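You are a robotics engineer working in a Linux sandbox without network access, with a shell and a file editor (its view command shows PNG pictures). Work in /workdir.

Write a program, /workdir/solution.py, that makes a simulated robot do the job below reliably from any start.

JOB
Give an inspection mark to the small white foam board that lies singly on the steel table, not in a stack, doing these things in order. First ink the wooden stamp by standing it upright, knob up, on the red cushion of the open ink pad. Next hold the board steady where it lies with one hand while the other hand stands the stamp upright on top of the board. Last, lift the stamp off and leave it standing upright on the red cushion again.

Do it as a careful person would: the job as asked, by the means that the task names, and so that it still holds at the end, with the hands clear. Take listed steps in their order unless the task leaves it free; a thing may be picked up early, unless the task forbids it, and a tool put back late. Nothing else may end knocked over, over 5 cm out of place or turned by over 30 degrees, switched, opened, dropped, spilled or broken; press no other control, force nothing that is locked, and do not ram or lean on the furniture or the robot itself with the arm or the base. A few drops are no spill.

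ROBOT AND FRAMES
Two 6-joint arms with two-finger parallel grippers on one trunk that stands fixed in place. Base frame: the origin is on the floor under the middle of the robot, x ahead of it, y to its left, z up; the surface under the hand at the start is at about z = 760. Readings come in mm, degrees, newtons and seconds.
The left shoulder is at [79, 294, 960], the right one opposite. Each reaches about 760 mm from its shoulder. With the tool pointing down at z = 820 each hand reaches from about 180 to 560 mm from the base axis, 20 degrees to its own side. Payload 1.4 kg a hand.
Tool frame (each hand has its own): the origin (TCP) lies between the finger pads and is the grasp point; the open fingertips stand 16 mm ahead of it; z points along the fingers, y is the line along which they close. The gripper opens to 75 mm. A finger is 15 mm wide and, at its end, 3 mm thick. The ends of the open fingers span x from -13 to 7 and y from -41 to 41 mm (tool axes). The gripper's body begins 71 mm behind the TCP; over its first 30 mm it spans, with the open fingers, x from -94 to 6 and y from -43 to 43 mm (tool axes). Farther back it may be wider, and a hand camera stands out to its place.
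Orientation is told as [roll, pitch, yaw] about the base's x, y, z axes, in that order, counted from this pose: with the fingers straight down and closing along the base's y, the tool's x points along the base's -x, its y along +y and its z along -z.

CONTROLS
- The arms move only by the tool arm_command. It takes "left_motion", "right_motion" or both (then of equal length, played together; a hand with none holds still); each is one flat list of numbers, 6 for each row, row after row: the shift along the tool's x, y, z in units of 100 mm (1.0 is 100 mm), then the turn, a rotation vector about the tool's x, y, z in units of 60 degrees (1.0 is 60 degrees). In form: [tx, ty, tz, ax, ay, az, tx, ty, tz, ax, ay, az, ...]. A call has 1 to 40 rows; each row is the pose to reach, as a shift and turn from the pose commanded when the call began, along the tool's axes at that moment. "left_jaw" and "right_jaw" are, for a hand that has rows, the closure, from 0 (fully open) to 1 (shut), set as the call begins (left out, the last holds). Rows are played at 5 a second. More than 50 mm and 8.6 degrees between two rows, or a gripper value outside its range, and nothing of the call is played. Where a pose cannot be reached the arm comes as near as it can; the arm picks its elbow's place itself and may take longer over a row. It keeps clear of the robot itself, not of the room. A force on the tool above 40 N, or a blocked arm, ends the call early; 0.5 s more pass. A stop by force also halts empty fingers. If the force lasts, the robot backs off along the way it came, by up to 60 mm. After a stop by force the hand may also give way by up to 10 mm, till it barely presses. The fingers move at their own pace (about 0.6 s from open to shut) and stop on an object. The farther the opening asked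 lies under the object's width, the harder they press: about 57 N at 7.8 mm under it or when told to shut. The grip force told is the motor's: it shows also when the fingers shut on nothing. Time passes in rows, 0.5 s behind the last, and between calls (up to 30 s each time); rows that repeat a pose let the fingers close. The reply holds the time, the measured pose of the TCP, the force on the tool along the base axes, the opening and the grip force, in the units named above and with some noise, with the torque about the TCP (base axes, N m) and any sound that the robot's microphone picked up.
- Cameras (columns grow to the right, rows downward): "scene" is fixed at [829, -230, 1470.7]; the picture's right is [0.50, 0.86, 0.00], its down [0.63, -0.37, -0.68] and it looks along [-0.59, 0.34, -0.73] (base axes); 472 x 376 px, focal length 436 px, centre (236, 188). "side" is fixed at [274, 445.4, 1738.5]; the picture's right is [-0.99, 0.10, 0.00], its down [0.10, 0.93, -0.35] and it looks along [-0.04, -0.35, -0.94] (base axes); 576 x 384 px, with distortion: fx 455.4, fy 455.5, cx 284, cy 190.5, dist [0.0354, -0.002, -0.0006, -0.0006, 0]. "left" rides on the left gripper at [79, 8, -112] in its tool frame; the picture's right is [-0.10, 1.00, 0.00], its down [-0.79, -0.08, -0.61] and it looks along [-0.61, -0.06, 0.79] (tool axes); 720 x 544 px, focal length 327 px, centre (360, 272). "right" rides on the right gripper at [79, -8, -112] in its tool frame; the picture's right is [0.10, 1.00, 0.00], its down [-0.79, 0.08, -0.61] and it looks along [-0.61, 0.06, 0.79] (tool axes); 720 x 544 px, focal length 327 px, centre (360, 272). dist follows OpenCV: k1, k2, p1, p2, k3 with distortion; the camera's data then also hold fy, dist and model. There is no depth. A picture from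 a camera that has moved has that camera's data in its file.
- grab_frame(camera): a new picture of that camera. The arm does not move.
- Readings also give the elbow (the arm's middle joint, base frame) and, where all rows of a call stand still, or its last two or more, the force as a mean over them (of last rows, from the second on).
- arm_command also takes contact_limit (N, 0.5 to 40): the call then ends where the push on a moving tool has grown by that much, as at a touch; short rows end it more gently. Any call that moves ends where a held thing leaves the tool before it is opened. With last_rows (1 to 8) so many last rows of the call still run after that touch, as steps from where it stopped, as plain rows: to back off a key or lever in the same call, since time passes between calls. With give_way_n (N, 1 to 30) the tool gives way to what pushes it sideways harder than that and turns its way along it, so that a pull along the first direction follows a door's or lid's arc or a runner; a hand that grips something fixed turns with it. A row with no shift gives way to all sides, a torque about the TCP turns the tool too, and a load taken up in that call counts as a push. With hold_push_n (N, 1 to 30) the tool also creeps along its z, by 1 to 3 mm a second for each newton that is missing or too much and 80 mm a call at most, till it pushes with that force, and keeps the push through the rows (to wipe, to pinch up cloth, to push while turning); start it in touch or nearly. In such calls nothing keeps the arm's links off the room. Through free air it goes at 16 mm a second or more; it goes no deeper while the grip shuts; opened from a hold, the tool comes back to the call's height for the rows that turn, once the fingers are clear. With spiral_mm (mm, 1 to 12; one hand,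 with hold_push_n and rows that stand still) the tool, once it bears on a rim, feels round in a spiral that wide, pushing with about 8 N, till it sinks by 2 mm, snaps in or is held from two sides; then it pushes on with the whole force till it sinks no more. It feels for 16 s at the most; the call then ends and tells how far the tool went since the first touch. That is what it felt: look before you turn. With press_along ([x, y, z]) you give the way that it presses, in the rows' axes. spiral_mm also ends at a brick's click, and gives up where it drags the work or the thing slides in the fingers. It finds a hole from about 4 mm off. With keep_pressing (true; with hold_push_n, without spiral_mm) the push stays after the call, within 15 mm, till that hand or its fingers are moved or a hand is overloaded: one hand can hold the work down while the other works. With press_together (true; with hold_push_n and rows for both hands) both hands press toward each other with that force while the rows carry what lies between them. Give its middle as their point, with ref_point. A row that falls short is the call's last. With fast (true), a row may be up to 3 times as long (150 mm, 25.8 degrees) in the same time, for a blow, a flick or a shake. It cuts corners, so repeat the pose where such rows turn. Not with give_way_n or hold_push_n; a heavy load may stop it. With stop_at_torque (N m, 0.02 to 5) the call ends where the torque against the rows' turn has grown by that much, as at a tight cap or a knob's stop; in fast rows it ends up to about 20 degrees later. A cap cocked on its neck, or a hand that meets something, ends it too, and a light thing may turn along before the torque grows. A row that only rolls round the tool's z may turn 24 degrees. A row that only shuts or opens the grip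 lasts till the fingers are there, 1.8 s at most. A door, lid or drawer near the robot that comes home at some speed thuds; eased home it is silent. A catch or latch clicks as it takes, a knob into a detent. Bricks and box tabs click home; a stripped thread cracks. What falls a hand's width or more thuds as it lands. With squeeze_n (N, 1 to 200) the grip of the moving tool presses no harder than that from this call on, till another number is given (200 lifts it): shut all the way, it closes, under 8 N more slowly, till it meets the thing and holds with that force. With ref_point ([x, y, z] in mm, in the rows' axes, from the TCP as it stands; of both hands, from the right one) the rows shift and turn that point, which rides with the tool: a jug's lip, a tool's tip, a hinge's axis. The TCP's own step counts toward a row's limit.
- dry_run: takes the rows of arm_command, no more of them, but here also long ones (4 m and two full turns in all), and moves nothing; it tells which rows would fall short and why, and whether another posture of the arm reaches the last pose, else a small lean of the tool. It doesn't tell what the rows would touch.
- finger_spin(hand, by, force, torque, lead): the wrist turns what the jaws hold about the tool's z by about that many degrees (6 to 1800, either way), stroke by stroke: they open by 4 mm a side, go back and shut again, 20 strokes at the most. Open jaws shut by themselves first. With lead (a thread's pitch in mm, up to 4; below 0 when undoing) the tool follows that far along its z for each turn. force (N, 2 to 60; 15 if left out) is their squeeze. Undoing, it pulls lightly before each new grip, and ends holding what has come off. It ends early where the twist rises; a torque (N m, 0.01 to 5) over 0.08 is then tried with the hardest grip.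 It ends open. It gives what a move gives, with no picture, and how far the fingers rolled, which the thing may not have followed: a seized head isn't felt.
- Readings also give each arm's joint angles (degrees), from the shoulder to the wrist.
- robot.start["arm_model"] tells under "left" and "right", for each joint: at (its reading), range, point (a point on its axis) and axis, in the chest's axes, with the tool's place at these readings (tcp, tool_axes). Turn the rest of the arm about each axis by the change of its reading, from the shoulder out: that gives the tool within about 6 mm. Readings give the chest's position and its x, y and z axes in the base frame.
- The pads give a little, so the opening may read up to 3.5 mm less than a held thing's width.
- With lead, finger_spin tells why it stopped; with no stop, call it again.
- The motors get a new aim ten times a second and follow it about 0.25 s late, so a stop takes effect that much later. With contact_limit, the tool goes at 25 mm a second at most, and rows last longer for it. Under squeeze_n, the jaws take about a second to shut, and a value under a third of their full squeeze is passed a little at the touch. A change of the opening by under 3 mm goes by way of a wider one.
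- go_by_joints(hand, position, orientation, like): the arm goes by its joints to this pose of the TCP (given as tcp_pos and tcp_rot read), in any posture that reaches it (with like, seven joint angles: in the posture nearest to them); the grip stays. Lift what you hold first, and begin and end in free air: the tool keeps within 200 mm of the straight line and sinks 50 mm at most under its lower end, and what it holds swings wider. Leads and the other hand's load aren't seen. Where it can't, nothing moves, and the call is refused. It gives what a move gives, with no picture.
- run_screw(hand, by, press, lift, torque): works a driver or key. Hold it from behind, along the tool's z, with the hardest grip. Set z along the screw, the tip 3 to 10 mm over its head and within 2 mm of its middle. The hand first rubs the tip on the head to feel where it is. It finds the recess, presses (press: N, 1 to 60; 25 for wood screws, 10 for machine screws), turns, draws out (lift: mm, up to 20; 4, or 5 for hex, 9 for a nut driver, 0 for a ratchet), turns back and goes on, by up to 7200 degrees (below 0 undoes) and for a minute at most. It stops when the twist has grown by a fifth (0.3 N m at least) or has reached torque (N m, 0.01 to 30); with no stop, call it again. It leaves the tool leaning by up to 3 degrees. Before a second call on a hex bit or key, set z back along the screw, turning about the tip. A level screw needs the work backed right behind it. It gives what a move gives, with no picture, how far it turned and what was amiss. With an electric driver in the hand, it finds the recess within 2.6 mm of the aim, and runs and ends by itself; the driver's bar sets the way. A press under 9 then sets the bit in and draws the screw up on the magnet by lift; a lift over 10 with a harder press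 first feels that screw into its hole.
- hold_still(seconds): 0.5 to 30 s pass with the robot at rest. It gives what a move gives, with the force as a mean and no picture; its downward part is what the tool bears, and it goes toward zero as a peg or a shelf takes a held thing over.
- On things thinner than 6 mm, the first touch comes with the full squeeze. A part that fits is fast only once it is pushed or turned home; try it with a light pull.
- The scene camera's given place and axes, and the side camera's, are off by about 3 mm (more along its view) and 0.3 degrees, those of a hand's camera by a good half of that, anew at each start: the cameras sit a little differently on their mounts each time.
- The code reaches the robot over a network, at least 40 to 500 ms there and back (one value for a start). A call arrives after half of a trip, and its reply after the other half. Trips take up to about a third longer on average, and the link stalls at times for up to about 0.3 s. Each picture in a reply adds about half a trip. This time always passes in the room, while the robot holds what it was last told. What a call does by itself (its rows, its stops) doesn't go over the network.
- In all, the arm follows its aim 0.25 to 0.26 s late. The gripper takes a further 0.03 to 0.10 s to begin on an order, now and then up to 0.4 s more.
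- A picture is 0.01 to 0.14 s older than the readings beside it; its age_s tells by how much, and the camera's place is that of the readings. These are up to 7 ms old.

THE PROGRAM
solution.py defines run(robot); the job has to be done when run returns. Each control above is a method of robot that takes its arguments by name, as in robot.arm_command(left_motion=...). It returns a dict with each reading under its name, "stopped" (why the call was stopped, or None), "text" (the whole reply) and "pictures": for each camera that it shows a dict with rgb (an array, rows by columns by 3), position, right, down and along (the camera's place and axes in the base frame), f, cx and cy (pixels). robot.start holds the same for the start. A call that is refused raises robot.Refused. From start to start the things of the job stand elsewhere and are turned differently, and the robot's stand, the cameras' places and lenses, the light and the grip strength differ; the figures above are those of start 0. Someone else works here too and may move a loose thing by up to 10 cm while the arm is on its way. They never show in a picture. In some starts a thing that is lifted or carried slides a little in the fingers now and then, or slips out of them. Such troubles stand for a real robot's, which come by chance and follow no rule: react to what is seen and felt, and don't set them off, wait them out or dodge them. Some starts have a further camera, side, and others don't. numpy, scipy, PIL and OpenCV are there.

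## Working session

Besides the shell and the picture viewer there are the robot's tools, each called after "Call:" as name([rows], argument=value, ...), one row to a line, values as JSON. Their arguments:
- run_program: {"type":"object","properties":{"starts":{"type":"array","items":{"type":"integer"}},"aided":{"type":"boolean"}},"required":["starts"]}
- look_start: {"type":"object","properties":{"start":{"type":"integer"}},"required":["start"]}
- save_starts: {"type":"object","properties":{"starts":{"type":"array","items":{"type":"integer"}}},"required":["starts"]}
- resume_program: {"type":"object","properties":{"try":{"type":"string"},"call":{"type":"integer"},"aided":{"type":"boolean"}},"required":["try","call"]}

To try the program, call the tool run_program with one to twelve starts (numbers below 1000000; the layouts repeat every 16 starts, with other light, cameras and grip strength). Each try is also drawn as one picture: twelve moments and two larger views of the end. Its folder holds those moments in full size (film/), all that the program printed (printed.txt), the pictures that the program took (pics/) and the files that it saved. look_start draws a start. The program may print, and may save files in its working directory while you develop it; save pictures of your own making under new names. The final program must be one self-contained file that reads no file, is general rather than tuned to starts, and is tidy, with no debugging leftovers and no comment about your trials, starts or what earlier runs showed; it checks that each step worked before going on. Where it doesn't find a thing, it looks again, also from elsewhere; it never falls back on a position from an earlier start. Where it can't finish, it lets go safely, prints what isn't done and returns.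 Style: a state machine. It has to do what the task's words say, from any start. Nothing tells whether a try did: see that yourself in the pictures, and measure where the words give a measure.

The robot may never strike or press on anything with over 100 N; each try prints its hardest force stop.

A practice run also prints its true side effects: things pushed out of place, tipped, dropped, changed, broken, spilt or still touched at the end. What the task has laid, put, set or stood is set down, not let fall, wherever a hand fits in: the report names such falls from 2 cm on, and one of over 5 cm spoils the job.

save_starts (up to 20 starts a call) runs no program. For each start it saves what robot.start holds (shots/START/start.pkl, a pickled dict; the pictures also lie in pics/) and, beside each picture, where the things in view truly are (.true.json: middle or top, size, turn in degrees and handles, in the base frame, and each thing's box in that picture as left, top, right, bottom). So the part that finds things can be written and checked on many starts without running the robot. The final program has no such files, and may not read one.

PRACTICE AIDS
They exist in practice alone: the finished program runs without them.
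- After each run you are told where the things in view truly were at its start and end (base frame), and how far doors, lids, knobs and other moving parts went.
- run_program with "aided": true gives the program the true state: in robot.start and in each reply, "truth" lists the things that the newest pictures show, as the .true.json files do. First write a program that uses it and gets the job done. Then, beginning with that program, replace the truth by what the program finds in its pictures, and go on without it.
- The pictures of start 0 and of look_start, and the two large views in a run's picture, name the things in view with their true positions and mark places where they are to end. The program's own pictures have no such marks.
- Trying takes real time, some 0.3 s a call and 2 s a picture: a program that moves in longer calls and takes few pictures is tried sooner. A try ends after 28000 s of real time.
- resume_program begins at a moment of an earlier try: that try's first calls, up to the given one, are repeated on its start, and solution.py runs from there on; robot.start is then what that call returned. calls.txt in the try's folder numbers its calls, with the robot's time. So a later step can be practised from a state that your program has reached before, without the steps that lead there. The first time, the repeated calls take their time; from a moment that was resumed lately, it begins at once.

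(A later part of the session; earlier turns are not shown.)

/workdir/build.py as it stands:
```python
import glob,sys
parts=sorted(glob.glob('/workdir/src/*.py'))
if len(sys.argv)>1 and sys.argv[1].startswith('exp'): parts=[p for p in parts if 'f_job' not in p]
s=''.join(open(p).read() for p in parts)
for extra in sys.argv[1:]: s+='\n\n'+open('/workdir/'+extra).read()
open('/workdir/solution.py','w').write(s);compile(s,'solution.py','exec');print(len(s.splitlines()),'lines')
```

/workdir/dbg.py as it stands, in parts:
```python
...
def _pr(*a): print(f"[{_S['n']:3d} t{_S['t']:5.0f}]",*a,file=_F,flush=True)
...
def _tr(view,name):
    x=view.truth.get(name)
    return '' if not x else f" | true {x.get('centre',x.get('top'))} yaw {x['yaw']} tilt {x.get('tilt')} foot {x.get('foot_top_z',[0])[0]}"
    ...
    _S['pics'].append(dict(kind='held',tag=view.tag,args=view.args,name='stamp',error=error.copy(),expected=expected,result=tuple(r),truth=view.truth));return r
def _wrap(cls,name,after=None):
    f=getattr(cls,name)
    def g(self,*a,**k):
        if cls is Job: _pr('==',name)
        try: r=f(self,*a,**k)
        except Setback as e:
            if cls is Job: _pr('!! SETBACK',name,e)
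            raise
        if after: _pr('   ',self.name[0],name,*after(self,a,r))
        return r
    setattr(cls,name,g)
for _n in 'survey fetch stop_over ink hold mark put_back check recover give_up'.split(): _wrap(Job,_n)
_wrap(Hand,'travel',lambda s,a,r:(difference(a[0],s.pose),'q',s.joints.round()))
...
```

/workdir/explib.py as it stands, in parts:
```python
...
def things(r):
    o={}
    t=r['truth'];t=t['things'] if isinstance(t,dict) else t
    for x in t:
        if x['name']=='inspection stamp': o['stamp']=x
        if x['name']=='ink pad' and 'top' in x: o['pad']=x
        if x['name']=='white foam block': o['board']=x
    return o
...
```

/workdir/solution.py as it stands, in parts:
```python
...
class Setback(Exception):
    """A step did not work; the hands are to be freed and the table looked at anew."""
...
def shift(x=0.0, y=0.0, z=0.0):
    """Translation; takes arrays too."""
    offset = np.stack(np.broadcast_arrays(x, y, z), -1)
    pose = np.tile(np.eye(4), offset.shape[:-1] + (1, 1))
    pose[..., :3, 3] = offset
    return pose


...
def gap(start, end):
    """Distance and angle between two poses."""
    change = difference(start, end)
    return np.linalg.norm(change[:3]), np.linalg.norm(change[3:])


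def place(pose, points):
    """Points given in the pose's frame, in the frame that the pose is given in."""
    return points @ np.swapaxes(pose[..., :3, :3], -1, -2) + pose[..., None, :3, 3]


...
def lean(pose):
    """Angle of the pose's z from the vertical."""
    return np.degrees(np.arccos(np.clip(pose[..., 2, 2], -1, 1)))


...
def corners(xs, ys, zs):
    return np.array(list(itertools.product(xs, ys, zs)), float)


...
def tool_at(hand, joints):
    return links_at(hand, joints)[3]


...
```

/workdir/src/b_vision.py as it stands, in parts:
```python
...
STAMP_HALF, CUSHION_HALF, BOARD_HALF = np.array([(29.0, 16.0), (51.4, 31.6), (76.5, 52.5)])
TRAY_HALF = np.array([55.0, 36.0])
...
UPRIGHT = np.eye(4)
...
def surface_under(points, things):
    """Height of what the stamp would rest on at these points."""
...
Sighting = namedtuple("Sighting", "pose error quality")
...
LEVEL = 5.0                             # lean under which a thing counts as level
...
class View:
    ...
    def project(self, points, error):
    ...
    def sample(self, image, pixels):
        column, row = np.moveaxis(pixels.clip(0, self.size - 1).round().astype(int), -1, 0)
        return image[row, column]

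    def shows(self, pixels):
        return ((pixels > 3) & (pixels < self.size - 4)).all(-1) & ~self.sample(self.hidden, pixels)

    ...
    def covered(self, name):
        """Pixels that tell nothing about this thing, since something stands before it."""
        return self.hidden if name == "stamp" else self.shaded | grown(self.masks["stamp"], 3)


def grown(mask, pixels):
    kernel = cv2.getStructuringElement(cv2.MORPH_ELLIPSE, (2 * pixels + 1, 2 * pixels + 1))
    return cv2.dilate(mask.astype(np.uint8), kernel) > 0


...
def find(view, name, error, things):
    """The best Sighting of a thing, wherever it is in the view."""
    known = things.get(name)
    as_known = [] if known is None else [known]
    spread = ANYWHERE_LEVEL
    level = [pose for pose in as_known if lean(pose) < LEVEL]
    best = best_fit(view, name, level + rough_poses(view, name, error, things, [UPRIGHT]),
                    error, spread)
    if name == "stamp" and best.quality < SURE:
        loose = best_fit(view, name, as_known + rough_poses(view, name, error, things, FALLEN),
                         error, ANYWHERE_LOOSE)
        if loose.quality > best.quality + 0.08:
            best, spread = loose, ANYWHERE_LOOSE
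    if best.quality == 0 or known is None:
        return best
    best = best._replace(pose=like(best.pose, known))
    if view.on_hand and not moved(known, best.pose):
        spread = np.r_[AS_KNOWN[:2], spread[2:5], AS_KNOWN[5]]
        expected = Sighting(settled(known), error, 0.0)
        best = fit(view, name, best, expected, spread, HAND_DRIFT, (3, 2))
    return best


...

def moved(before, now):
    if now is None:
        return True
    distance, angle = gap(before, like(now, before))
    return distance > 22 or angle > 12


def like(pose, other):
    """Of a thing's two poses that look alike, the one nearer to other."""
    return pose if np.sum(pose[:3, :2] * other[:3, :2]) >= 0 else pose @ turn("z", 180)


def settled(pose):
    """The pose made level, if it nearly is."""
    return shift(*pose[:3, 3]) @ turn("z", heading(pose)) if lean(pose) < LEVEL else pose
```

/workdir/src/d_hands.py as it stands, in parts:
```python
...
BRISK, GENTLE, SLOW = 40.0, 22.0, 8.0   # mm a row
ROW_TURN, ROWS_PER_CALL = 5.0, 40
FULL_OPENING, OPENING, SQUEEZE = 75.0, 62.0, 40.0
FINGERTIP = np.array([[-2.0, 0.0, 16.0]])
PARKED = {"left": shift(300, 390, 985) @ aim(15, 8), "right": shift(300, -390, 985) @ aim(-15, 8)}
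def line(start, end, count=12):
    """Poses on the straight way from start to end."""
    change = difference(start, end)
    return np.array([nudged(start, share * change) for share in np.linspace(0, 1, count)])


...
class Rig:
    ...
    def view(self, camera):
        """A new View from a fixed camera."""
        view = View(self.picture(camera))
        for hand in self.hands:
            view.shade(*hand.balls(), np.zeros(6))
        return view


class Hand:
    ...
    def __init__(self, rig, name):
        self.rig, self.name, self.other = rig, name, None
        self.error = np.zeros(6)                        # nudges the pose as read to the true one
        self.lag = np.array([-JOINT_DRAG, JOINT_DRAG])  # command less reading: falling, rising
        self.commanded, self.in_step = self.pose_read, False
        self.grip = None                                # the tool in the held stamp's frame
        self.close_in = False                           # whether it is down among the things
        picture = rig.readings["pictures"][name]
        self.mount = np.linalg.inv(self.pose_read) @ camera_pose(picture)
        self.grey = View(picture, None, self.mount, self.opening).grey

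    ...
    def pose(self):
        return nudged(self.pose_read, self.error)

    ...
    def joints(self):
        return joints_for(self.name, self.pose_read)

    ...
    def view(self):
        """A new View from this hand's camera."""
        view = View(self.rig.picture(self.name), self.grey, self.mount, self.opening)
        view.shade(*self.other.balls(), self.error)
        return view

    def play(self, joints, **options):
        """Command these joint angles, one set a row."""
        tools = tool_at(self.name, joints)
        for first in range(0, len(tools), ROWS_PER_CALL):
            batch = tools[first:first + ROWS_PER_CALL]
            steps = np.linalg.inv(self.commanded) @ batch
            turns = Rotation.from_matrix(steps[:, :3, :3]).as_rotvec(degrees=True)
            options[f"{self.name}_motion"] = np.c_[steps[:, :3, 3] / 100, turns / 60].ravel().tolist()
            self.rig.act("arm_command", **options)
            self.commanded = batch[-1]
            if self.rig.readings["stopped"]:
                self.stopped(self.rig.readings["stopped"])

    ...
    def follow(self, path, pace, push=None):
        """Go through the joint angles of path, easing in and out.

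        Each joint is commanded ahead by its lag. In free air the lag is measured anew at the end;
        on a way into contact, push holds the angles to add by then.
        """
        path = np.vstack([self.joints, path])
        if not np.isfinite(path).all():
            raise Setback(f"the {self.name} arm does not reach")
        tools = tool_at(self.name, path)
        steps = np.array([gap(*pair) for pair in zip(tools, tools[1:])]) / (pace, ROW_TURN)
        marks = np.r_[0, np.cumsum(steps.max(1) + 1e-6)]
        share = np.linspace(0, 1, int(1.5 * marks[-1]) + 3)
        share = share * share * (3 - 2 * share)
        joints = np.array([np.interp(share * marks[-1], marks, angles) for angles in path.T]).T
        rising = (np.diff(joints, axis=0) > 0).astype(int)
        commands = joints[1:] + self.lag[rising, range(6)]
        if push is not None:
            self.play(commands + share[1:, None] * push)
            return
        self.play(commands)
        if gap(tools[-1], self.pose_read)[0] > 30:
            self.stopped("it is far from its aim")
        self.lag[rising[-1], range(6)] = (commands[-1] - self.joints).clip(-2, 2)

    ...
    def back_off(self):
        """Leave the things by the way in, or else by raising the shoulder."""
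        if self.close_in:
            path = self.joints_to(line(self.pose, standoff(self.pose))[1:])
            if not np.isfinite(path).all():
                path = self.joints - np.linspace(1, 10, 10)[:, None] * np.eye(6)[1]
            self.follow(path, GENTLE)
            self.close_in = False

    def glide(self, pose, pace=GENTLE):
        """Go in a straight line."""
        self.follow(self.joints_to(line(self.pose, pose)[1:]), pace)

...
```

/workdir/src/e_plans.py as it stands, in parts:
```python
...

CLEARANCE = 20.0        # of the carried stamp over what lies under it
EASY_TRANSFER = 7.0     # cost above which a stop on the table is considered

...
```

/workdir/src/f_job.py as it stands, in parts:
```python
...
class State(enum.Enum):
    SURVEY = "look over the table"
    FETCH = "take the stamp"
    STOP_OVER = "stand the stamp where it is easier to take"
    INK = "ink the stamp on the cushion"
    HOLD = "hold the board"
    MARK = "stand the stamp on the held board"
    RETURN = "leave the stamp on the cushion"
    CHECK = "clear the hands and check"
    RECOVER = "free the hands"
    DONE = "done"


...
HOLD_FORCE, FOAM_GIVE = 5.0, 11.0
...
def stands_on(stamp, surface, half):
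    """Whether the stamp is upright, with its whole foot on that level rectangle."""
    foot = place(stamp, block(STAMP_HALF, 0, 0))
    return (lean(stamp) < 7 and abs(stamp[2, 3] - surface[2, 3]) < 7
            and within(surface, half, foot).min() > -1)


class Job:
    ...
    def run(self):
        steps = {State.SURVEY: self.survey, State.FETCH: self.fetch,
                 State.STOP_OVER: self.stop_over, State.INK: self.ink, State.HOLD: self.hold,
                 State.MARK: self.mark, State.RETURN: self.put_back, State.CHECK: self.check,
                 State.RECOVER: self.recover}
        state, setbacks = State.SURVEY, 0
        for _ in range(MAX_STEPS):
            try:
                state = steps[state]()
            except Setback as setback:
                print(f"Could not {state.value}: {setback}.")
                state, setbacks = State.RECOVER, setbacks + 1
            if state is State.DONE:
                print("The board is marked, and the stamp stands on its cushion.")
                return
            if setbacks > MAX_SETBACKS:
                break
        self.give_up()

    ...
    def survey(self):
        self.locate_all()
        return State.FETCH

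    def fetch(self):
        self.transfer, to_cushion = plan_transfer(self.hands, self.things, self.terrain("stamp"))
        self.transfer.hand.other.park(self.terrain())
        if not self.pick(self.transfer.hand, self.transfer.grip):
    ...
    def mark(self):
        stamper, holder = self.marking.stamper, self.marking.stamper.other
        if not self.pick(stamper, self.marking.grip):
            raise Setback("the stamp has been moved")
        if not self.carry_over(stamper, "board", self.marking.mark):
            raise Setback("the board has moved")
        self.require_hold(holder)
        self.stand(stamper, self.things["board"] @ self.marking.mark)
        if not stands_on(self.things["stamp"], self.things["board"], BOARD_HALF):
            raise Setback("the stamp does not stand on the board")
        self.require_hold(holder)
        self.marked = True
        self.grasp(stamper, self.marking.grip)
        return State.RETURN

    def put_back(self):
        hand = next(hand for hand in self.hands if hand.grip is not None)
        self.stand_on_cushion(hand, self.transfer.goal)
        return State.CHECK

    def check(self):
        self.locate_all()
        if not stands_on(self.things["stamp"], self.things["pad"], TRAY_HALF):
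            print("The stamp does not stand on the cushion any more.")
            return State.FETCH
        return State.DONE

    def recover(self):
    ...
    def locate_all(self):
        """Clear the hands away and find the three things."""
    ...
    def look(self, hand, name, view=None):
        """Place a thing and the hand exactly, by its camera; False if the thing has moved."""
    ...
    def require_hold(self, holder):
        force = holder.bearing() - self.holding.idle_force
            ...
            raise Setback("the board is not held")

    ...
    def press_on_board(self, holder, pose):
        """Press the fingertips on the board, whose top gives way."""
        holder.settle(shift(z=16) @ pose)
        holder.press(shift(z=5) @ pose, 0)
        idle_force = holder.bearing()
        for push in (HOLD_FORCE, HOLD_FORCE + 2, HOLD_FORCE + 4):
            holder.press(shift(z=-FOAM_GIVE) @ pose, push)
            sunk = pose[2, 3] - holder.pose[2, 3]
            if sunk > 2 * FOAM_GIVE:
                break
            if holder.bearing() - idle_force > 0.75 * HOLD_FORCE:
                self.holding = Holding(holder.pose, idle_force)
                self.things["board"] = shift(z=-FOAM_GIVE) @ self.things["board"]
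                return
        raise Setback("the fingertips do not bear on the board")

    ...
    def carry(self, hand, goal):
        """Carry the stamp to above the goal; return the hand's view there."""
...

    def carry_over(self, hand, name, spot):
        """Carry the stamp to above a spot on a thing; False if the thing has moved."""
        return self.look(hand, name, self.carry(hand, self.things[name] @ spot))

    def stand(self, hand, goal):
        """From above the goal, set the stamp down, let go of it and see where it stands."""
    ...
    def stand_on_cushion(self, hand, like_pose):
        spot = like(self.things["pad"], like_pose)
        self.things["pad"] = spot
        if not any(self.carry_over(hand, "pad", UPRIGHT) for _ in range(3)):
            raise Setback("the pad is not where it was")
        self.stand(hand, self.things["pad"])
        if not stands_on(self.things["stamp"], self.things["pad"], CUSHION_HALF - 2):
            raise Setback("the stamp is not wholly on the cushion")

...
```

View /workdir/view/m.png

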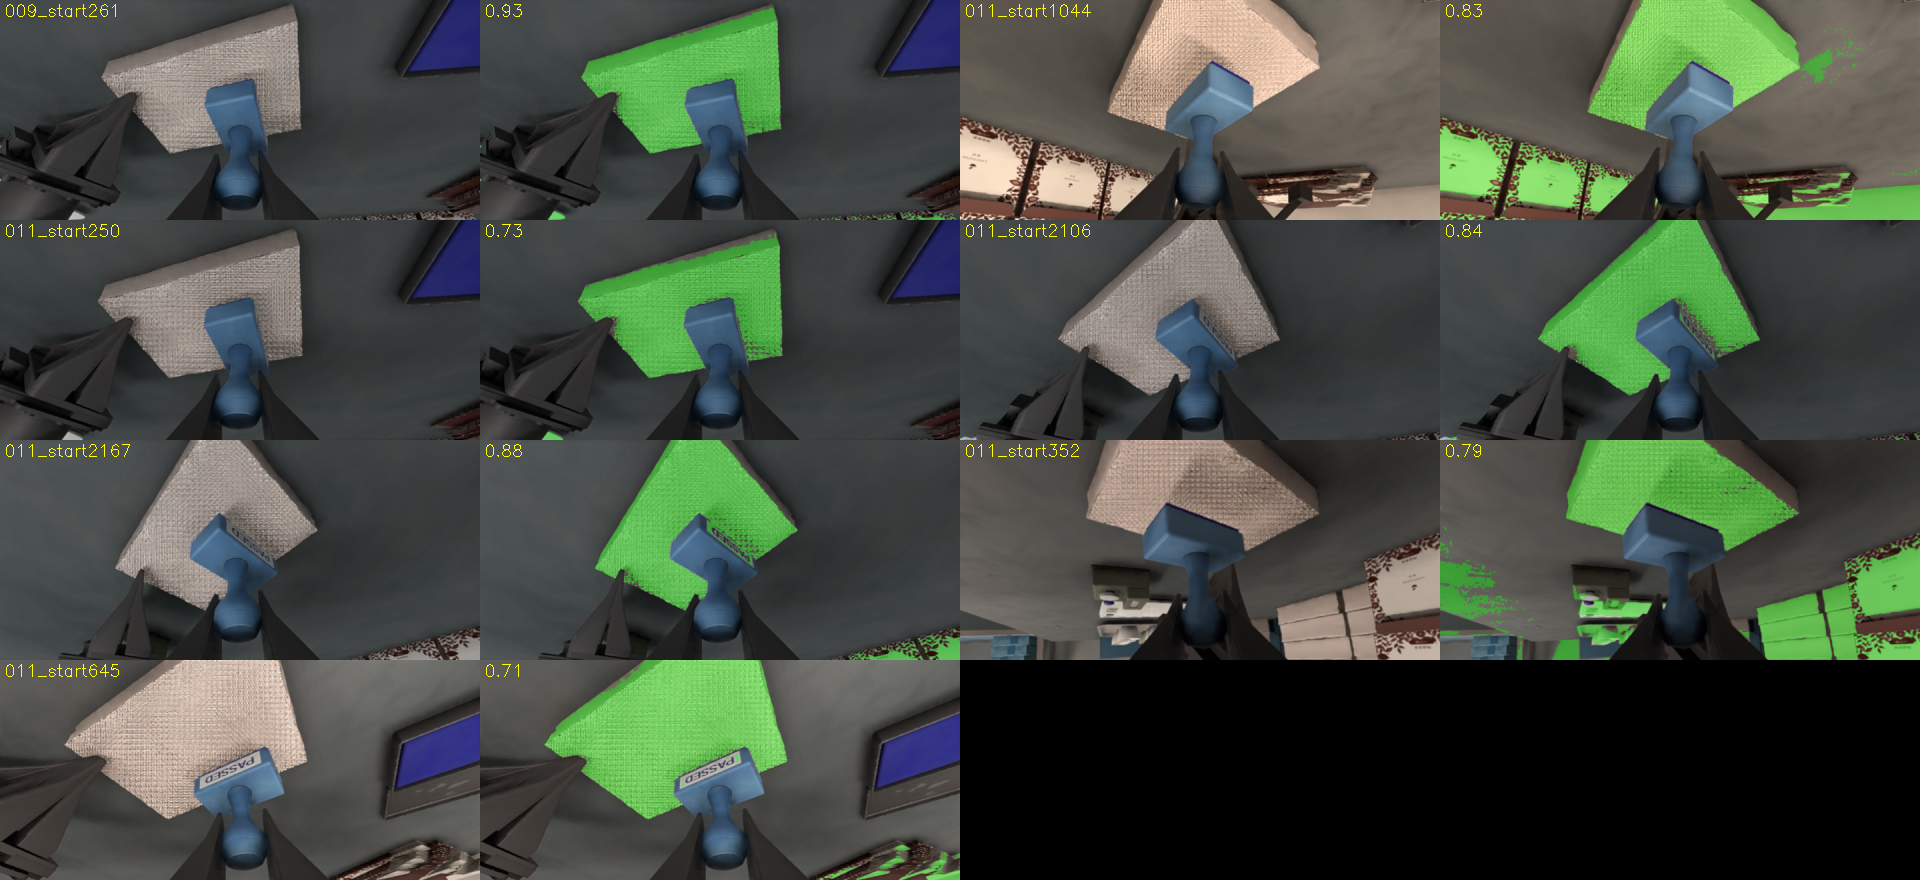

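```bash
cd /workdir && python - <<'E'
import re
def sub(f,a,b,n=1):
    s=open(f).read();assert s.count(a)>=1,(f,a);open(f,'w').write(s.replace(a,b,n))
d='src/d_hands.py'
sub(d,'''        self.commanded, self.in_step = self.pose_read, False
        self.grip = None ''','''        self.push = np.zeros(6)                         # angles commanded on top, to press
        self.commanded, self.in_step = self.pose_read, False
        self.grip = None ''')
sub(d,'''        tools = tool_at(self.name, joints)
        for first''','''        tools = tool_at(self.name, joints)
        lead_in = int(max(np.divide(gap(self.commanded, tools[0]), (BRISK, ROW_TURN))))
        tools = np.vstack([line(self.commanded, tools[0], lead_in + 2)[1:-1], tools])
        for first''')
sub(d,'''        self.commanded, self.in_step = self.pose_read, False
        raise Setback(f"the {self.name} arm stopped''','''        self.commanded, self.in_step, self.push = self.pose_read, False, np.zeros(6)
        raise Setback(f"the {self.name} arm stopped''')
sub(d,'''        commands = joints[1:] + self.lag[rising, range(6)]
        if push is not None:
            self.play(commands + share[1:, None] * push)
            return
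        self.play(commands)
        if gap''','''        commands = joints[1:] + self.lag[rising, range(6)]
        before, self.push = self.push, np.zeros(6) if push is None else push
        self.play(commands + before + share[1:, None] * (self.push - before))
        if push is not None:
            return
        if gap''')
sub(d,'''        """Leave the things by the way in, or else by raising the shoulder."""
        if self.close_in:
''','''        """Leave the things by the way in, or else by raising the shoulder."""
        if self.push.any():
            self.glide(shift(z=CLEARANCE) @ self.pose, SLOW)
        if self.close_in:
''')
sub(d,'''FINGERTIP = np''','''CLEARANCE = 20.0                        # of the carried stamp over what lies under it
FINGERTIP = np''')
sub('src/e_plans.py','''CLEARANCE = 20.0        # of the carried stamp over what lies under it
''','')
b='src/b_vision.py'
sub(b,'''    level = [pose for pose in as_known if lean(pose) < LEVEL]
''','''    level = [pose for pose in as_known if lean(pose) < LEVEL]
    if name == "stamp":
        level = [shift(z=surface_under(pose[:3, 3], things) - pose[2, 3]) @ pose for pose in level]
''')
sub(b,'''        expected = Sighting(settled(known), error, 0.0)
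''','''        expected = Sighting(settled(level[0] if level else known), error, 0.0)
''')
sub(b,'''def moved(before, now):''','''def foam_around(view, foot, error):
    """Whether the view shows the board all round the stamp's foot at that pose."""
    steps = np.linspace(-1, 1, 21)
    pixels = view.project(place(foot, corners(*np.outer(STAMP_HALF + 3, steps), (0,))), error)
    pixels = pixels[view.shows(pixels) & ~view.sample(view.covered("board"), pixels)]
    return len(pixels) < 20 or view.sample(grown(view.masks["board"], 5), pixels).mean() > 0.8


def moved(before, now):''')
f='src/f_job.py'
sub(f,'''        if not self.carry_over(stamper, "board", self.marking.mark):
            raise Setback("the board has moved")
        self.require_hold(holder)
        self.stand(stamper, self.things["board"] @ self.marking.mark)
        if not stands_on(self.things["stamp"], self.things["board"], BOARD_HALF):
''','''        pressed_top = shift(z=-FOAM_GIVE) @ self.things["board"]
        goal = pressed_top @ self.marking.mark
        if not foam_around(self.carry(stamper, goal), goal, stamper.error):
            raise Setback("the board is not under the stamp")
        self.require_hold(holder)
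        self.stand(stamper, goal)
        if not stands_on(self.things["stamp"], pressed_top, BOARD_HALF):
''')
sub(f,'''                self.things["board"] = shift(z=-FOAM_GIVE) @ self.things["board"]
''','')
sub(f,'''    def carry_over(self, hand, name, spot):
        """Carry the stamp to above a spot on a thing; False if the thing has moved."""
        return self.look(hand, name, self.carry(hand, self.things[name] @ spot))

''','')
sub(f,'''        spot = like(self.things["pad"], like_pose)
        self.things["pad"] = spot
        if not any(self.carry_over(hand, "pad", UPRIGHT) for _ in range(3)):
            raise Setback("the pad is not where it was")
''','''        self.things["pad"] = like(self.things["pad"], like_pose)
        if not any(self.look(hand, "pad", self.carry(hand, self.things["pad"])) for _ in range(3)):
            raise Setback("the pad is not where it was")
''')
sub(f,'''        self.locate_all()
        return State.FETCH

''','''        self.locate_all()
        if not self.inked or not stands_on(self.things["stamp"], self.things["pad"], TRAY_HALF):
            return State.FETCH
        return State.DONE if self.marked else State.HOLD

''')
sub(f,'''        self.stand_on_cushion(hand, self.transfer.goal)
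        return State.CHECK

    def check(self):
        self.locate_all()
        if not stands_on(self.things["stamp"], self.things["pad"], TRAY_HALF):
            print("The stamp does not stand on the cushion any more.")
            return State.FETCH
        return State.DONE
''','''        self.stand_on_cushion(hand, self.transfer.goal)
        return State.SURVEY
''')
sub(f,'''    CHECK = "clear the hands and check"
''','')
sub(f,'''State.RETURN: self.put_back, State.CHECK: self.check,
                 State.RECOVER: self.recover}''','''State.RETURN: self.put_back, State.RECOVER: self.recover}''')
sub(f,'SURVEY = "look over the table"','SURVEY = "clear the hands and look over the table"')
sub('dbg.py',"put_back check recover","put_back recover")
s=open('dbg.py').read()
s=s.replace("def _wrap(cls","""_foam=foam_around
def foam_around(view,foot,error):
    r=_foam(view,foot,error);steps=np.linspace(-1,1,21)
    px=view.project(place(foot,corners(*np.outer(STAMP_HALF+3,steps),(0,))),error);px=px[view.shows(px)&~view.sample(view.covered('board'),px)]
    _pr('  foam',view.tag,r,len(px),round(float(view.sample(grown(view.masks['board'],5),px).mean()),2),_tr(view,'board'));return r
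def _wrap(cls""",1)
open('dbg.py','w').write(s)
E
python build.py dbg.py && python -c "import ast;ast.parse(open('solution.py').read())"
```

```text
1462 lines
```

Call:
run_program(starts=[0,1,2,3,4,5], aided=true)

```text
start 0: the program ran to its end; ended at 230 s after 103 calls; force stops 0; side effects: none; picture: runs/012_start0/film.png
truly, at the start (base frame, mm): inspection stamp middle [221.0, -30.0, 798.0], turned 1.0 degrees; ink pad top [307.0, 349.0, 774.0], turned -102.0 degrees; white foam block middle [443.0, -60.0, 777.0], turned 117.0 degrees; ink pad middle [342.0, 342.0, 768.0], turned -102.0 degrees; count key middle [439.0, -208.0, 797.0], slid to -0.0 (shut 0.0, open 5.0); zero key middle [439.0, -247.0, 797.0], slid to -0.0 (shut 0.0, open 5.0); tally counter middle [455.0, -225.0, 783.0], turned -90.0 degrees; second hooked bottom flap middle [493.0, 458.0, 789.0], turned to 3.7 degrees (shut 90.0, open 0.0); second hooked bottom flap middle [480.0, 456.0, 773.0], turned to 2.5 degrees (shut 90.0, open 0.0); second hooked bottom flap middle [491.0, 460.0, 786.0], turned to 3.5 degrees (shut 90.0, open 0.0); second hooked bottom flap middle [490.0, 462.0, 783.0], turned to 2.7 degrees (shut 90.0, open 0.0); second hooked bottom flap middle [509.0, 457.0, 791.0], turned to 2.5 degrees (shut 90.0, open 0.0); second hooked bottom flap middle [489.0, 463.0, 779.0], turned to 2.5 degrees (shut 90.0, open 0.0); second hooked bottom flap middle [523.0, 453.0, 798.0], turned to 3.6 degrees (shut 90.0, open 0.0); second hooked bottom flap middle [488.0, 465.0, 776.0], turned to 2.3 degrees (shut 90.0, open 0.0); second hooked bottom flap middle [520.0, 461.0, 795.0], turned to 3.2 degrees (shut 90.0, open 0.0)
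truly, at the end (base frame, mm): inspection stamp middle [304.0, 349.0, 812.0], turned 77.0 degrees; ink pad top [307.0, 349.0, 774.0], turned -102.0 degrees; white foam block middle [432.0, 28.0, 777.0], turned 116.0 degrees; ink pad middle [342.0, 342.0, 768.0], turned -102.0 degrees; check scale tare button middle [446.0, -461.0, 779.0], slid to -0.0 (shut 0.0, open 2.0); zero key middle [439.0, -247.0, 797.0], slid to -0.0 (shut 0.0, open 5.0); second hooked bottom flap middle [493.0, 458.0, 789.0], turned to 3.7 degrees (shut 90.0, open 0.0); second hooked bottom flap middle [491.0, 460.0, 786.0], turned to 3.5 degrees (shut 90.0, open 0.0); second hooked bottom flap middle [480.0, 456.0, 773.0], turned to 2.5 degrees (shut 90.0, open 0.0); bottom tongue flap middle [489.0, 480.0, 791.0], turned to -3.5 degrees (shut 90.0, open 0.0); bottom tongue flap middle [487.0, 481.0, 788.0], turned to -3.8 degrees (shut 90.0, open 0.0); second hooked bottom flap middle [490.0, 462.0, 783.0], turned to 2.7 degrees (shut 90.0, open 0.0); bottom tongue flap middle [478.0, 478.0, 775.0], turned to -2.6 degrees (shut 90.0, open 0.0); bottom tongue flap middle [486.0, 483.0, 785.0], turned to -3.2 degrees (shut 90.0, open 0.0); second hooked bottom flap middle [489.0, 463.0, 779.0], turned to 2.5 degrees (shut 90.0, open 0.0); second hooked bottom flap middle [482.0, 458.0, 770.0], turned to 2.2 degrees (shut 90.0, open 0.0)
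truly, parts that move: count key slides from 0 (shut) to 5 (open) mm: -0 at the start, -0 to -0 on the way, -0 at the end; zero key slides from 0 (shut) to 5 (open) mm: -0 at the start, -0 to -0 on the way, -0 at the end; second hooked bottom flap turns from 90 (shut) to 0 (open) degrees: 3.7 at the start, 3.7 to 3.7 on the way, 3.7 at the end; second hooked bottom flap turns from 90 (shut) to 0 (open) degrees: 2.5 at the start, 2.5 to 2.5 on the way, 2.5 at the end; second hooked bottom flap turns from 90 (shut) to 0 (open) degrees: 3.5 at the start, 3.5 to 3.5 on the way, 3.5 at the end; second hooked bottom flap turns from 90 (shut) to 0 (open) degrees: 2.7 at the start, 2.7 to 2.7 on the way, 2.7 at the end; second hooked bottom flap turns from 90 (shut) to 0 (open) degrees: 2.5 at the start, 2.5 to 2.5 on the way, 2.5 at the end; second hooked bottom flap turns from 90 (shut) to 0 (open) degrees: 2.5 at the start, 2.5 to 2.5 on the way, 2.5 at the end
Could not take the stamp: the stamp is not where it was.
Could not take the stamp: the stamp is not where it was.
Could not take the stamp: the stamp is not where it was.
The board is marked, and the stamp stands on its cushion.

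start 1: the program ran to its end; ended at 134 s after 76 calls; force stops 0; side effects: none; picture: runs/012_start1/film.png
truly, at the start (base frame, mm): inspection stamp middle [445.0, -92.0, 798.0], turned 5.0 degrees; ink pad top [377.0, 333.0, 774.0], turned 111.0 degrees; white foam block middle [531.0, 86.0, 777.0], turned -162.0 degrees; ink pad middle [343.0, 320.0, 768.0], turned 111.0 degrees; check scale tare button middle [546.0, -461.0, 779.0], slid to -0.0 (shut 0.0, open 2.0); zero key middle [539.0, -247.0, 797.0], slid to -0.0 (shut 0.0, open 5.0); gold label sticker middle [545.0, -545.0, 760.0], turned -90.0 degrees; count key middle [539.0, -208.0, 797.0], slid to -0.0 (shut 0.0, open 5.0); gold label sticker middle [545.0, -585.0, 760.0], turned -90.0 degrees; tally counter middle [555.0, -225.0, 783.0], turned -90.0 degrees; gold label sticker middle [585.0, -545.0, 760.0], turned -90.0 degrees; sticker backing card middle [585.0, -565.0, 760.0], turned -90.0 degrees; check scale middle [635.0, -410.0, 769.0], turned -93.0 degrees; gold label sticker middle [585.0, -585.0, 760.0], turned -90.0 degrees; gold label sticker middle [625.0, -545.0, 760.0], turned -90.0 degrees; second hooked bottom flap middle [580.0, 456.0, 773.0], turned to 2.5 degrees (shut 90.0, open 0.0)
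truly, at the end (base frame, mm): inspection stamp middle [372.0, 334.0, 812.0], turned 112.0 degrees; ink pad top [377.0, 333.0, 774.0], turned 111.0 degrees; white foam block middle [531.0, 87.0, 777.0], turned -162.0 degrees; ink pad middle [343.0, 320.0, 768.0], turned 111.0 degrees; check scale tare button middle [546.0, -461.0, 779.0], slid to -0.0 (shut 0.0, open 2.0); zero key middle [539.0, -247.0, 797.0], slid to -0.0 (shut 0.0, open 5.0); second hooked bottom flap middle [580.0, 456.0, 773.0], turned to 2.5 degrees (shut 90.0, open 0.0); count key middle [539.0, -208.0, 797.0], slid to -0.0 (shut 0.0, open 5.0); bottom tongue flap middle [578.0, 478.0, 775.0], turned to -2.6 degrees (shut 90.0, open 0.0); bottom tongue flap middle [589.0, 480.0, 791.0], turned to -3.5 degrees (shut 90.0, open 0.0); second hooked bottom flap middle [593.0, 458.0, 789.0], turned to 3.7 degrees (shut 90.0, open 0.0); bottom tongue flap middle [587.0, 481.0, 788.0], turned to -3.8 degrees (shut 90.0, open 0.0); second hooked bottom flap middle [591.0, 460.0, 786.0], turned to 3.5 degrees (shut 90.0, open 0.0); second hooked bottom flap middle [582.0, 458.0, 770.0], turned to 2.2 degrees (shut 90.0, open 0.0); second hooked bottom flap middle [590.0, 462.0, 783.0], turned to 2.7 degrees (shut 90.0, open 0.0); bottom tongue flap middle [586.0, 483.0, 785.0], turned to -3.2 degrees (shut 90.0, open 0.0)
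truly, parts that move: check scale tare button slides from 0 (shut) to 2 (open) mm: -0 at the start, -0 to -0 on the way, -0 at the end; zero key slides from 0 (shut) to 5 (open) mm: -0 at the start, -0 to -0 on the way, -0 at the end; count key slides from 0 (shut) to 5 (open) mm: -0 at the start, -0 to -0 on the way, -0 at the end; second hooked bottom flap turns from 90 (shut) to 0 (open) degrees: 2.5 at the start, 2.5 to 2.5 on the way, 2.5 at the end; second hooked bottom flap turns from 90 (shut) to 0 (open) degrees: 2.5 at the start, 2.5 to 2.5 on the way, 2.5 at the end; bottom tongue flap turns from 90 (shut) to 0 (open) degrees: -2.6 at the start, -2.6 to -2.6 on the way, -2.6 at the end; bottom tongue flap turns from 90 (shut) to 0 (open) degrees: -3.5 at the start, -3.5 to -3.5 on the way, -3.5 at the end; bottom tongue flap turns from 90 (shut) to 0 (open) degrees: -3.8 at the start, -3.8 to -3.8 on the way, -3.8 at the end
The board is marked, and the stamp stands on its cushion.

start 2: the program ran to its end; ended at 133 s after 83 calls; force stops 0; side effects: none; picture: runs/012_start2/film.png
truly, at the start (base frame, mm): inspection stamp middle [392.0, -122.0, 798.0], turned 90.0 degrees; ink pad top [454.0, 217.0, 774.0], turned -5.0 degrees; white foam block middle [501.0, 18.0, 777.0], turned 95.0 degrees; ink pad middle [457.0, 253.0, 768.0], turned -5.0 degrees; count key middle [539.0, -208.0, 797.0], slid to -0.0 (shut 0.0, open 5.0); zero key middle [539.0, -247.0, 797.0], slid to -0.0 (shut 0.0, open 5.0); tally counter middle [555.0, -225.0, 783.0], turned -90.0 degrees
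truly, at the end (base frame, mm): inspection stamp middle [453.0, 217.0, 812.0], turned 175.0 degrees; ink pad top [454.0, 217.0, 774.0], turned -5.0 degrees; white foam block middle [500.0, 20.0, 777.0], turned 95.0 degrees; ink pad middle [457.0, 253.0, 768.0], turned -5.0 degrees; zero key middle [539.0, -247.0, 797.0], slid to -0.0 (shut 0.0, open 5.0); second hooked bottom flap middle [580.0, 456.0, 773.0], turned to 2.5 degrees (shut 90.0, open 0.0); count key middle [539.0, -208.0, 797.0], slid to -0.0 (shut 0.0, open 5.0); bottom tongue flap middle [578.0, 478.0, 775.0], turned to -2.6 degrees (shut 90.0, open 0.0); bottom tongue flap middle [589.0, 480.0, 791.0], turned to -3.5 degrees (shut 90.0, open 0.0); second hooked bottom flap middle [593.0, 458.0, 789.0], turned to 3.7 degrees (shut 90.0, open 0.0); second hooked bottom flap middle [591.0, 460.0, 786.0], turned to 3.5 degrees (shut 90.0, open 0.0); second hooked bottom flap middle [582.0, 458.0, 770.0], turned to 2.2 degrees (shut 90.0, open 0.0); second hooked bottom flap middle [590.0, 462.0, 783.0], turned to 2.7 degrees (shut 90.0, open 0.0); second hooked bottom flap middle [589.0, 463.0, 779.0], turned to 2.5 degrees (shut 90.0, open 0.0); second hooked bottom flap middle [588.0, 465.0, 776.0], turned to 2.3 degrees (shut 90.0, open 0.0); second hooked bottom flap middle [584.0, 460.0, 767.0], turned to 2.0 degrees (shut 90.0, open 0.0)
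truly, parts that move: count key slides from 0 (shut) to 5 (open) mm: -0 at the start, -0 to -0 on the way, -0 at the end; zero key slides from 0 (shut) to 5 (open) mm: -0 at the start, -0 to -0 on the way, -0 at the end; second hooked bottom flap turns from 90 (shut) to 0 (open) degrees: 2.5 at the start, 2.5 to 2.5 on the way, 2.5 at the end; bottom tongue flap turns from 90 (shut) to 0 (open) degrees: -2.6 at the start, -2.6 to -2.6 on the way, -2.6 at the end; bottom tongue flap turns from 90 (shut) to 0 (open) degrees: -3.5 at the start, -3.5 to -3.5 on the way, -3.5 at the end; second hooked bottom flap turns from 90 (shut) to 0 (open) degrees: 3.7 at the start, 3.7 to 3.7 on the way, 3.7 at the end; bottom tongue flap turns from 90 (shut) to 0 (open) degrees: -3.8 at the start, -3.8 to -3.8 on the way, -3.8 at the end; second hooked bottom flap turns from 90 (shut) to 0 (open) degrees: 3.5 at the start, 3.5 to 3.5 on the way, 3.5 at the end
The board is marked, and the stamp stands on its cushion.

start 3: the program ran to its end; ended at 180 s after 90 calls; force stops 0; side effects: none; picture: runs/012_start3/film.png
truly, at the start (base frame, mm): inspection stamp middle [332.0, 33.0, 798.0], turned 33.0 degrees; ink pad top [289.0, 178.0, 774.0], turned -1.0 degrees; white foam block middle [555.0, -12.0, 777.0], turned -15.0 degrees; count key middle [489.0, -208.0, 797.0], slid to -0.0 (shut 0.0, open 5.0); ink pad middle [290.0, 214.0, 768.0], turned -1.0 degrees; zero key middle [489.0, -247.0, 797.0], slid to -0.0 (shut 0.0, open 5.0); tally counter middle [505.0, -225.0, 783.0], turned -90.0 degrees; check scale tare button middle [496.0, -461.0, 779.0], slid to -0.0 (shut 0.0, open 2.0); check scale middle [585.0, -410.0, 769.0], turned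 -93.0 degrees
truly, at the end (base frame, mm): inspection stamp middle [294.0, 177.0, 812.0], turned 0.0 degrees; ink pad top [292.0, 177.0, 774.0], turned -1.0 degrees; white foam block middle [470.0, 22.0, 777.0], turned -14.0 degrees; ink pad middle [292.0, 213.0, 768.0], turned -1.0 degrees; check scale tare button middle [496.0, -461.0, 779.0], slid to -0.0 (shut 0.0, open 2.0); zero key middle [489.0, -247.0, 797.0], slid to -0.0 (shut 0.0, open 5.0); second hooked bottom flap middle [530.0, 456.0, 773.0], turned to 2.5 degrees (shut 90.0, open 0.0); bottom tongue flap middle [539.0, 480.0, 791.0], turned to -3.5 degrees (shut 90.0, open 0.0); second hooked bottom flap middle [543.0, 458.0, 789.0], turned to 3.7 degrees (shut 90.0, open 0.0); bottom tongue flap middle [528.0, 478.0, 775.0], turned to -2.6 degrees (shut 90.0, open 0.0); bottom tongue flap middle [552.0, 478.0, 794.0], turned to -3.7 degrees (shut 90.0, open 0.0); second hooked bottom flap middle [559.0, 457.0, 791.0], turned to 2.5 degrees (shut 90.0, open 0.0); count key middle [489.0, -208.0, 797.0], slid to -0.0 (shut 0.0, open 5.0); bottom tongue flap middle [565.0, 474.0, 800.0], turned to -3.5 degrees (shut 90.0, open 0.0); bottom tongue flap middle [562.0, 481.0, 797.0], turned to -3.7 degrees (shut 90.0, open 0.0); second hooked bottom flap middle [573.0, 453.0, 798.0], turned to 3.6 degrees (shut 90.0, open 0.0)
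truly, parts that move: count key slides from 0 (shut) to 5 (open) mm: -0 at the start, -0 to -0 on the way, -0 at the end; zero key slides from 0 (shut) to 5 (open) mm: -0 at the start, -0 to -0 on the way, -0 at the end; check scale tare button slides from 0 (shut) to 2 (open) mm: -0 at the start, -0 to -0 on the way, -0 at the end; second hooked bottom flap turns from 90 (shut) to 0 (open) degrees: 2.5 at the start, 2.5 to 2.5 on the way, 2.5 at the end; second hooked bottom flap turns from 90 (shut) to 0 (open) degrees: 3.7 at the start, 3.7 to 3.7 on the way, 3.7 at the end; bottom tongue flap turns from 90 (shut) to 0 (open) degrees: -3.5 at the start, -3.5 to -3.5 on the way, -3.5 at the end; second hooked bottom flap turns from 90 (shut) to 0 (open) degrees: 3.5 at the start, 3.5 to 3.5 on the way, 3.5 at the end; bottom tongue flap turns from 90 (shut) to 0 (open) degrees: -3.8 at the start, -3.8 to -3.8 on the way, -3.8 at the end
The board is marked, and the stamp stands on its cushion.

start 4: the program ran to its end; ended at 142 s after 75 calls; force stops 0; side effects: none; picture: runs/012_start4/film.png
truly, at the start (base frame, mm): inspection stamp middle [399.0, -188.0, 798.0], turned -61.0 degrees; ink pad top [406.0, 181.0, 774.0], turned 99.0 degrees; white foam block middle [601.0, 16.0, 777.0], turned 56.0 degrees; ink pad middle [370.0, 175.0, 768.0], turned 99.0 degrees; check scale tare button middle [496.0, -510.0, 779.0], slid to -0.0 (shut 0.0, open 2.0); gold label sticker middle [495.0, -595.0, 760.0], turned -90.0 degrees; gold label sticker middle [495.0, -635.0, 760.0], turned -90.0 degrees; gold label sticker middle [535.0, -595.0, 760.0], turned -90.0 degrees; sticker backing card middle [535.0, -615.0, 760.0], turned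 -90.0 degrees; gold label sticker middle [535.0, -635.0, 760.0], turned -90.0 degrees; zero key middle [489.0, -297.0, 797.0], slid to -0.0 (shut 0.0, open 5.0); check scale middle [585.0, -460.0, 769.0], turned -93.0 degrees; gold label sticker middle [575.0, -595.0, 760.0], turned -90.0 degrees; gold label sticker middle [575.0, -635.0, 760.0], turned -90.0 degrees; second hooked bottom flap middle [530.0, 406.0, 773.0], turned to 2.5 degrees (shut 90.0, open 0.0); second hooked bottom flap middle [543.0, 408.0, 789.0], turned to 3.7 degrees (shut 90.0, open 0.0)
truly, at the end (base frame, mm): inspection stamp middle [413.0, 181.0, 812.0], turned -82.0 degrees; ink pad top [410.0, 183.0, 774.0], turned 99.0 degrees; white foam block middle [602.0, 16.0, 777.0], turned 56.0 degrees; zero key middle [489.0, -297.0, 797.0], slid to -0.0 (shut 0.0, open 5.0); count key middle [489.0, -258.0, 797.0], slid to -0.0 (shut 0.0, open 5.0); bottom tongue flap middle [539.0, 430.0, 791.0], turned to -3.5 degrees (shut 90.0, open 0.0); bottom tongue flap middle [528.0, 428.0, 775.0], turned to -2.6 degrees (shut 90.0, open 0.0); second hooked bottom flap middle [530.0, 406.0, 773.0], turned to 2.5 degrees (shut 90.0, open 0.0); second hooked bottom flap middle [543.0, 408.0, 789.0], turned to 3.7 degrees (shut 90.0, open 0.0); second hooked bottom flap middle [541.0, 410.0, 786.0], turned to 3.5 degrees (shut 90.0, open 0.0); second hooked bottom flap middle [540.0, 412.0, 783.0], turned to 2.7 degrees (shut 90.0, open 0.0); second hooked bottom flap middle [539.0, 413.0, 779.0], turned to 2.5 degrees (shut 90.0, open 0.0); second hooked bottom flap middle [532.0, 408.0, 770.0], turned to 2.2 degrees (shut 90.0, open 0.0); check scale tare button middle [496.0, -510.0, 779.0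], slid to -0.0 (shut 0.0, open 2.0); ink pad middle [375.0, 177.0, 768.0], turned 99.0 degrees; second hooked bottom flap middle [538.0, 415.0, 776.0], turned to 2.3 degrees (shut 90.0, open 0.0)
truly, parts that move: check scale tare button slides from 0 (shut) to 2 (open) mm: -0 at the start, -0 to -0 on the way, -0 at the end; zero key slides from 0 (shut) to 5 (open) mm: -0 at the start, -0 to -0 on the way, -0 at the end; second hooked bottom flap turns from 90 (shut) to 0 (open) degrees: 2.5 at the start, 2.5 to 2.5 on the way, 2.5 at the end; second hooked bottom flap turns from 90 (shut) to 0 (open) degrees: 3.7 at the start, 3.7 to 3.7 on the way, 3.7 at the end; bottom tongue flap turns from 90 (shut) to 0 (open) degrees: -3.5 at the start, -3.5 to -3.5 on the way, -3.5 at the end; bottom tongue flap turns from 90 (shut) to 0 (open) degrees: -3.8 at the start, -3.8 to -3.8 on the way, -3.8 at the end; bottom tongue flap turns from 90 (shut) to 0 (open) degrees: -2.6 at the start, -2.6 to -2.6 on the way, -2.6 at the end; bottom tongue flap turns from 90 (shut) to 0 (open) degrees: -3.2 at the start, -3.2 to -3.2 on the way, -3.2 at the end
The board is marked, and the stamp stands on its cushion.

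start 5: the program ran to its end; ended at 168 s after 80 calls; force stops 0; side effects: none; picture: runs/012_start5/film.png
truly, at the start (base frame, mm): inspection stamp middle [327.0, -67.0, 798.0], turned 104.0 degrees; ink pad top [283.0, 274.0, 774.0], turned -100.0 degrees; white foam block middle [475.0, -54.0, 777.0], turned 41.0 degrees; ink pad middle [319.0, 268.0, 768.0], turned -100.0 degrees; count key middle [439.0, -258.0, 797.0], slid to -0.0 (shut 0.0, open 5.0); zero key middle [439.0, -297.0, 797.0], slid to -0.0 (shut 0.0, open 5.0); tally counter middle [455.0, -275.0, 783.0], turned -90.0 degrees; second hooked bottom flap middle [493.0, 408.0, 789.0], turned to 3.7 degrees (shut 90.0, open 0.0); second hooked bottom flap middle [480.0, 406.0, 773.0], turned to 2.5 degrees (shut 90.0, open 0.0); second hooked bottom flap middle [491.0, 410.0, 786.0], turned to 3.5 degrees (shut 90.0, open 0.0); second hooked bottom flap middle [490.0, 412.0, 783.0], turned to 2.7 degrees (shut 90.0, open 0.0); second hooked bottom flap middle [482.0, 408.0, 770.0], turned to 2.2 degrees (shut 90.0, open 0.0); second hooked bottom flap middle [509.0, 407.0, 791.0], turned to 2.5 degrees (shut 90.0, open 0.0); second hooked bottom flap middle [489.0, 413.0, 779.0], turned to 2.5 degrees (shut 90.0, open 0.0); second hooked bottom flap middle [523.0, 403.0, 798.0], turned to 3.6 degrees (shut 90.0, open 0.0); second hooked bottom flap middle [488.0, 415.0, 776.0], turned to 2.3 degrees (shut 90.0, open 0.0)
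truly, at the end (base frame, mm): inspection stamp middle [281.0, 276.0, 812.0], turned 81.0 degrees; ink pad top [284.0, 274.0, 774.0], turned -100.0 degrees; white foam block middle [475.0, -55.0, 777.0], turned 41.0 degrees; ink pad middle [319.0, 268.0, 768.0], turned -100.0 degrees; zero key middle [439.0, -297.0, 797.0], slid to -0.0 (shut 0.0, open 5.0); bottom tongue flap middle [489.0, 430.0, 791.0], turned to -3.5 degrees (shut 90.0, open 0.0); second hooked bottom flap middle [493.0, 408.0, 789.0], turned to 3.7 degrees (shut 90.0, open 0.0); bottom tongue flap middle [478.0, 428.0, 775.0], turned to -2.6 degrees (shut 90.0, open 0.0); second hooked bottom flap middle [480.0, 406.0, 773.0], turned to 2.5 degrees (shut 90.0, open 0.0); count key middle [439.0, -258.0, 797.0], slid to -0.0 (shut 0.0, open 5.0); bottom tongue flap middle [502.0, 428.0, 794.0], turned to -3.7 degrees (shut 90.0, open 0.0); check scale tare button middle [446.0, -511.0, 779.0], slid to -0.0 (shut 0.0, open 2.0); second hooked bottom flap middle [509.0, 407.0, 791.0], turned to 2.5 degrees (shut 90.0, open 0.0); bottom tongue flap middle [515.0, 424.0, 800.0], turned to -3.5 degrees (shut 90.0, open 0.0); bottom tongue flap middle [512.0, 431.0, 797.0], turned to -3.7 degrees (shut 90.0, open 0.0); second hooked bottom flap middle [523.0, 403.0, 798.0], turned to 3.6 degrees (shut 90.0, open 0.0)
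truly, parts that move: count key slides from 0 (shut) to 5 (open) mm: -0 at the start, -0 to -0 on the way, -0 at the end; zero key slides from 0 (shut) to 5 (open) mm: -0 at the start, -0 to -0 on the way, -0 at the end; second hooked bottom flap turns from 90 (shut) to 0 (open) degrees: 3.7 at the start, 3.7 to 3.7 on the way, 3.7 at the end; second hooked bottom flap turns from 90 (shut) to 0 (open) degrees: 2.5 at the start, 2.5 to 2.5 on the way, 2.5 at the end; second hooked bottom flap turns from 90 (shut) to 0 (open) degrees: 3.5 at the start, 3.5 to 3.5 on the way, 3.5 at the end; second hooked bottom flap turns from 90 (shut) to 0 (open) degrees: 2.7 at the start, 2.7 to 2.7 on the way, 2.7 at the end; second hooked bottom flap turns from 90 (shut) to 0 (open) degrees: 2.2 at the start, 2.2 to 2.2 on the way, 2.2 at the end; second hooked bottom flap turns from 90 (shut) to 0 (open) degrees: 2.5 at the start, 2.5 to 2.5 on the way, 2.5 at the end
The board is marked, and the stamp stands on its cushion.
```

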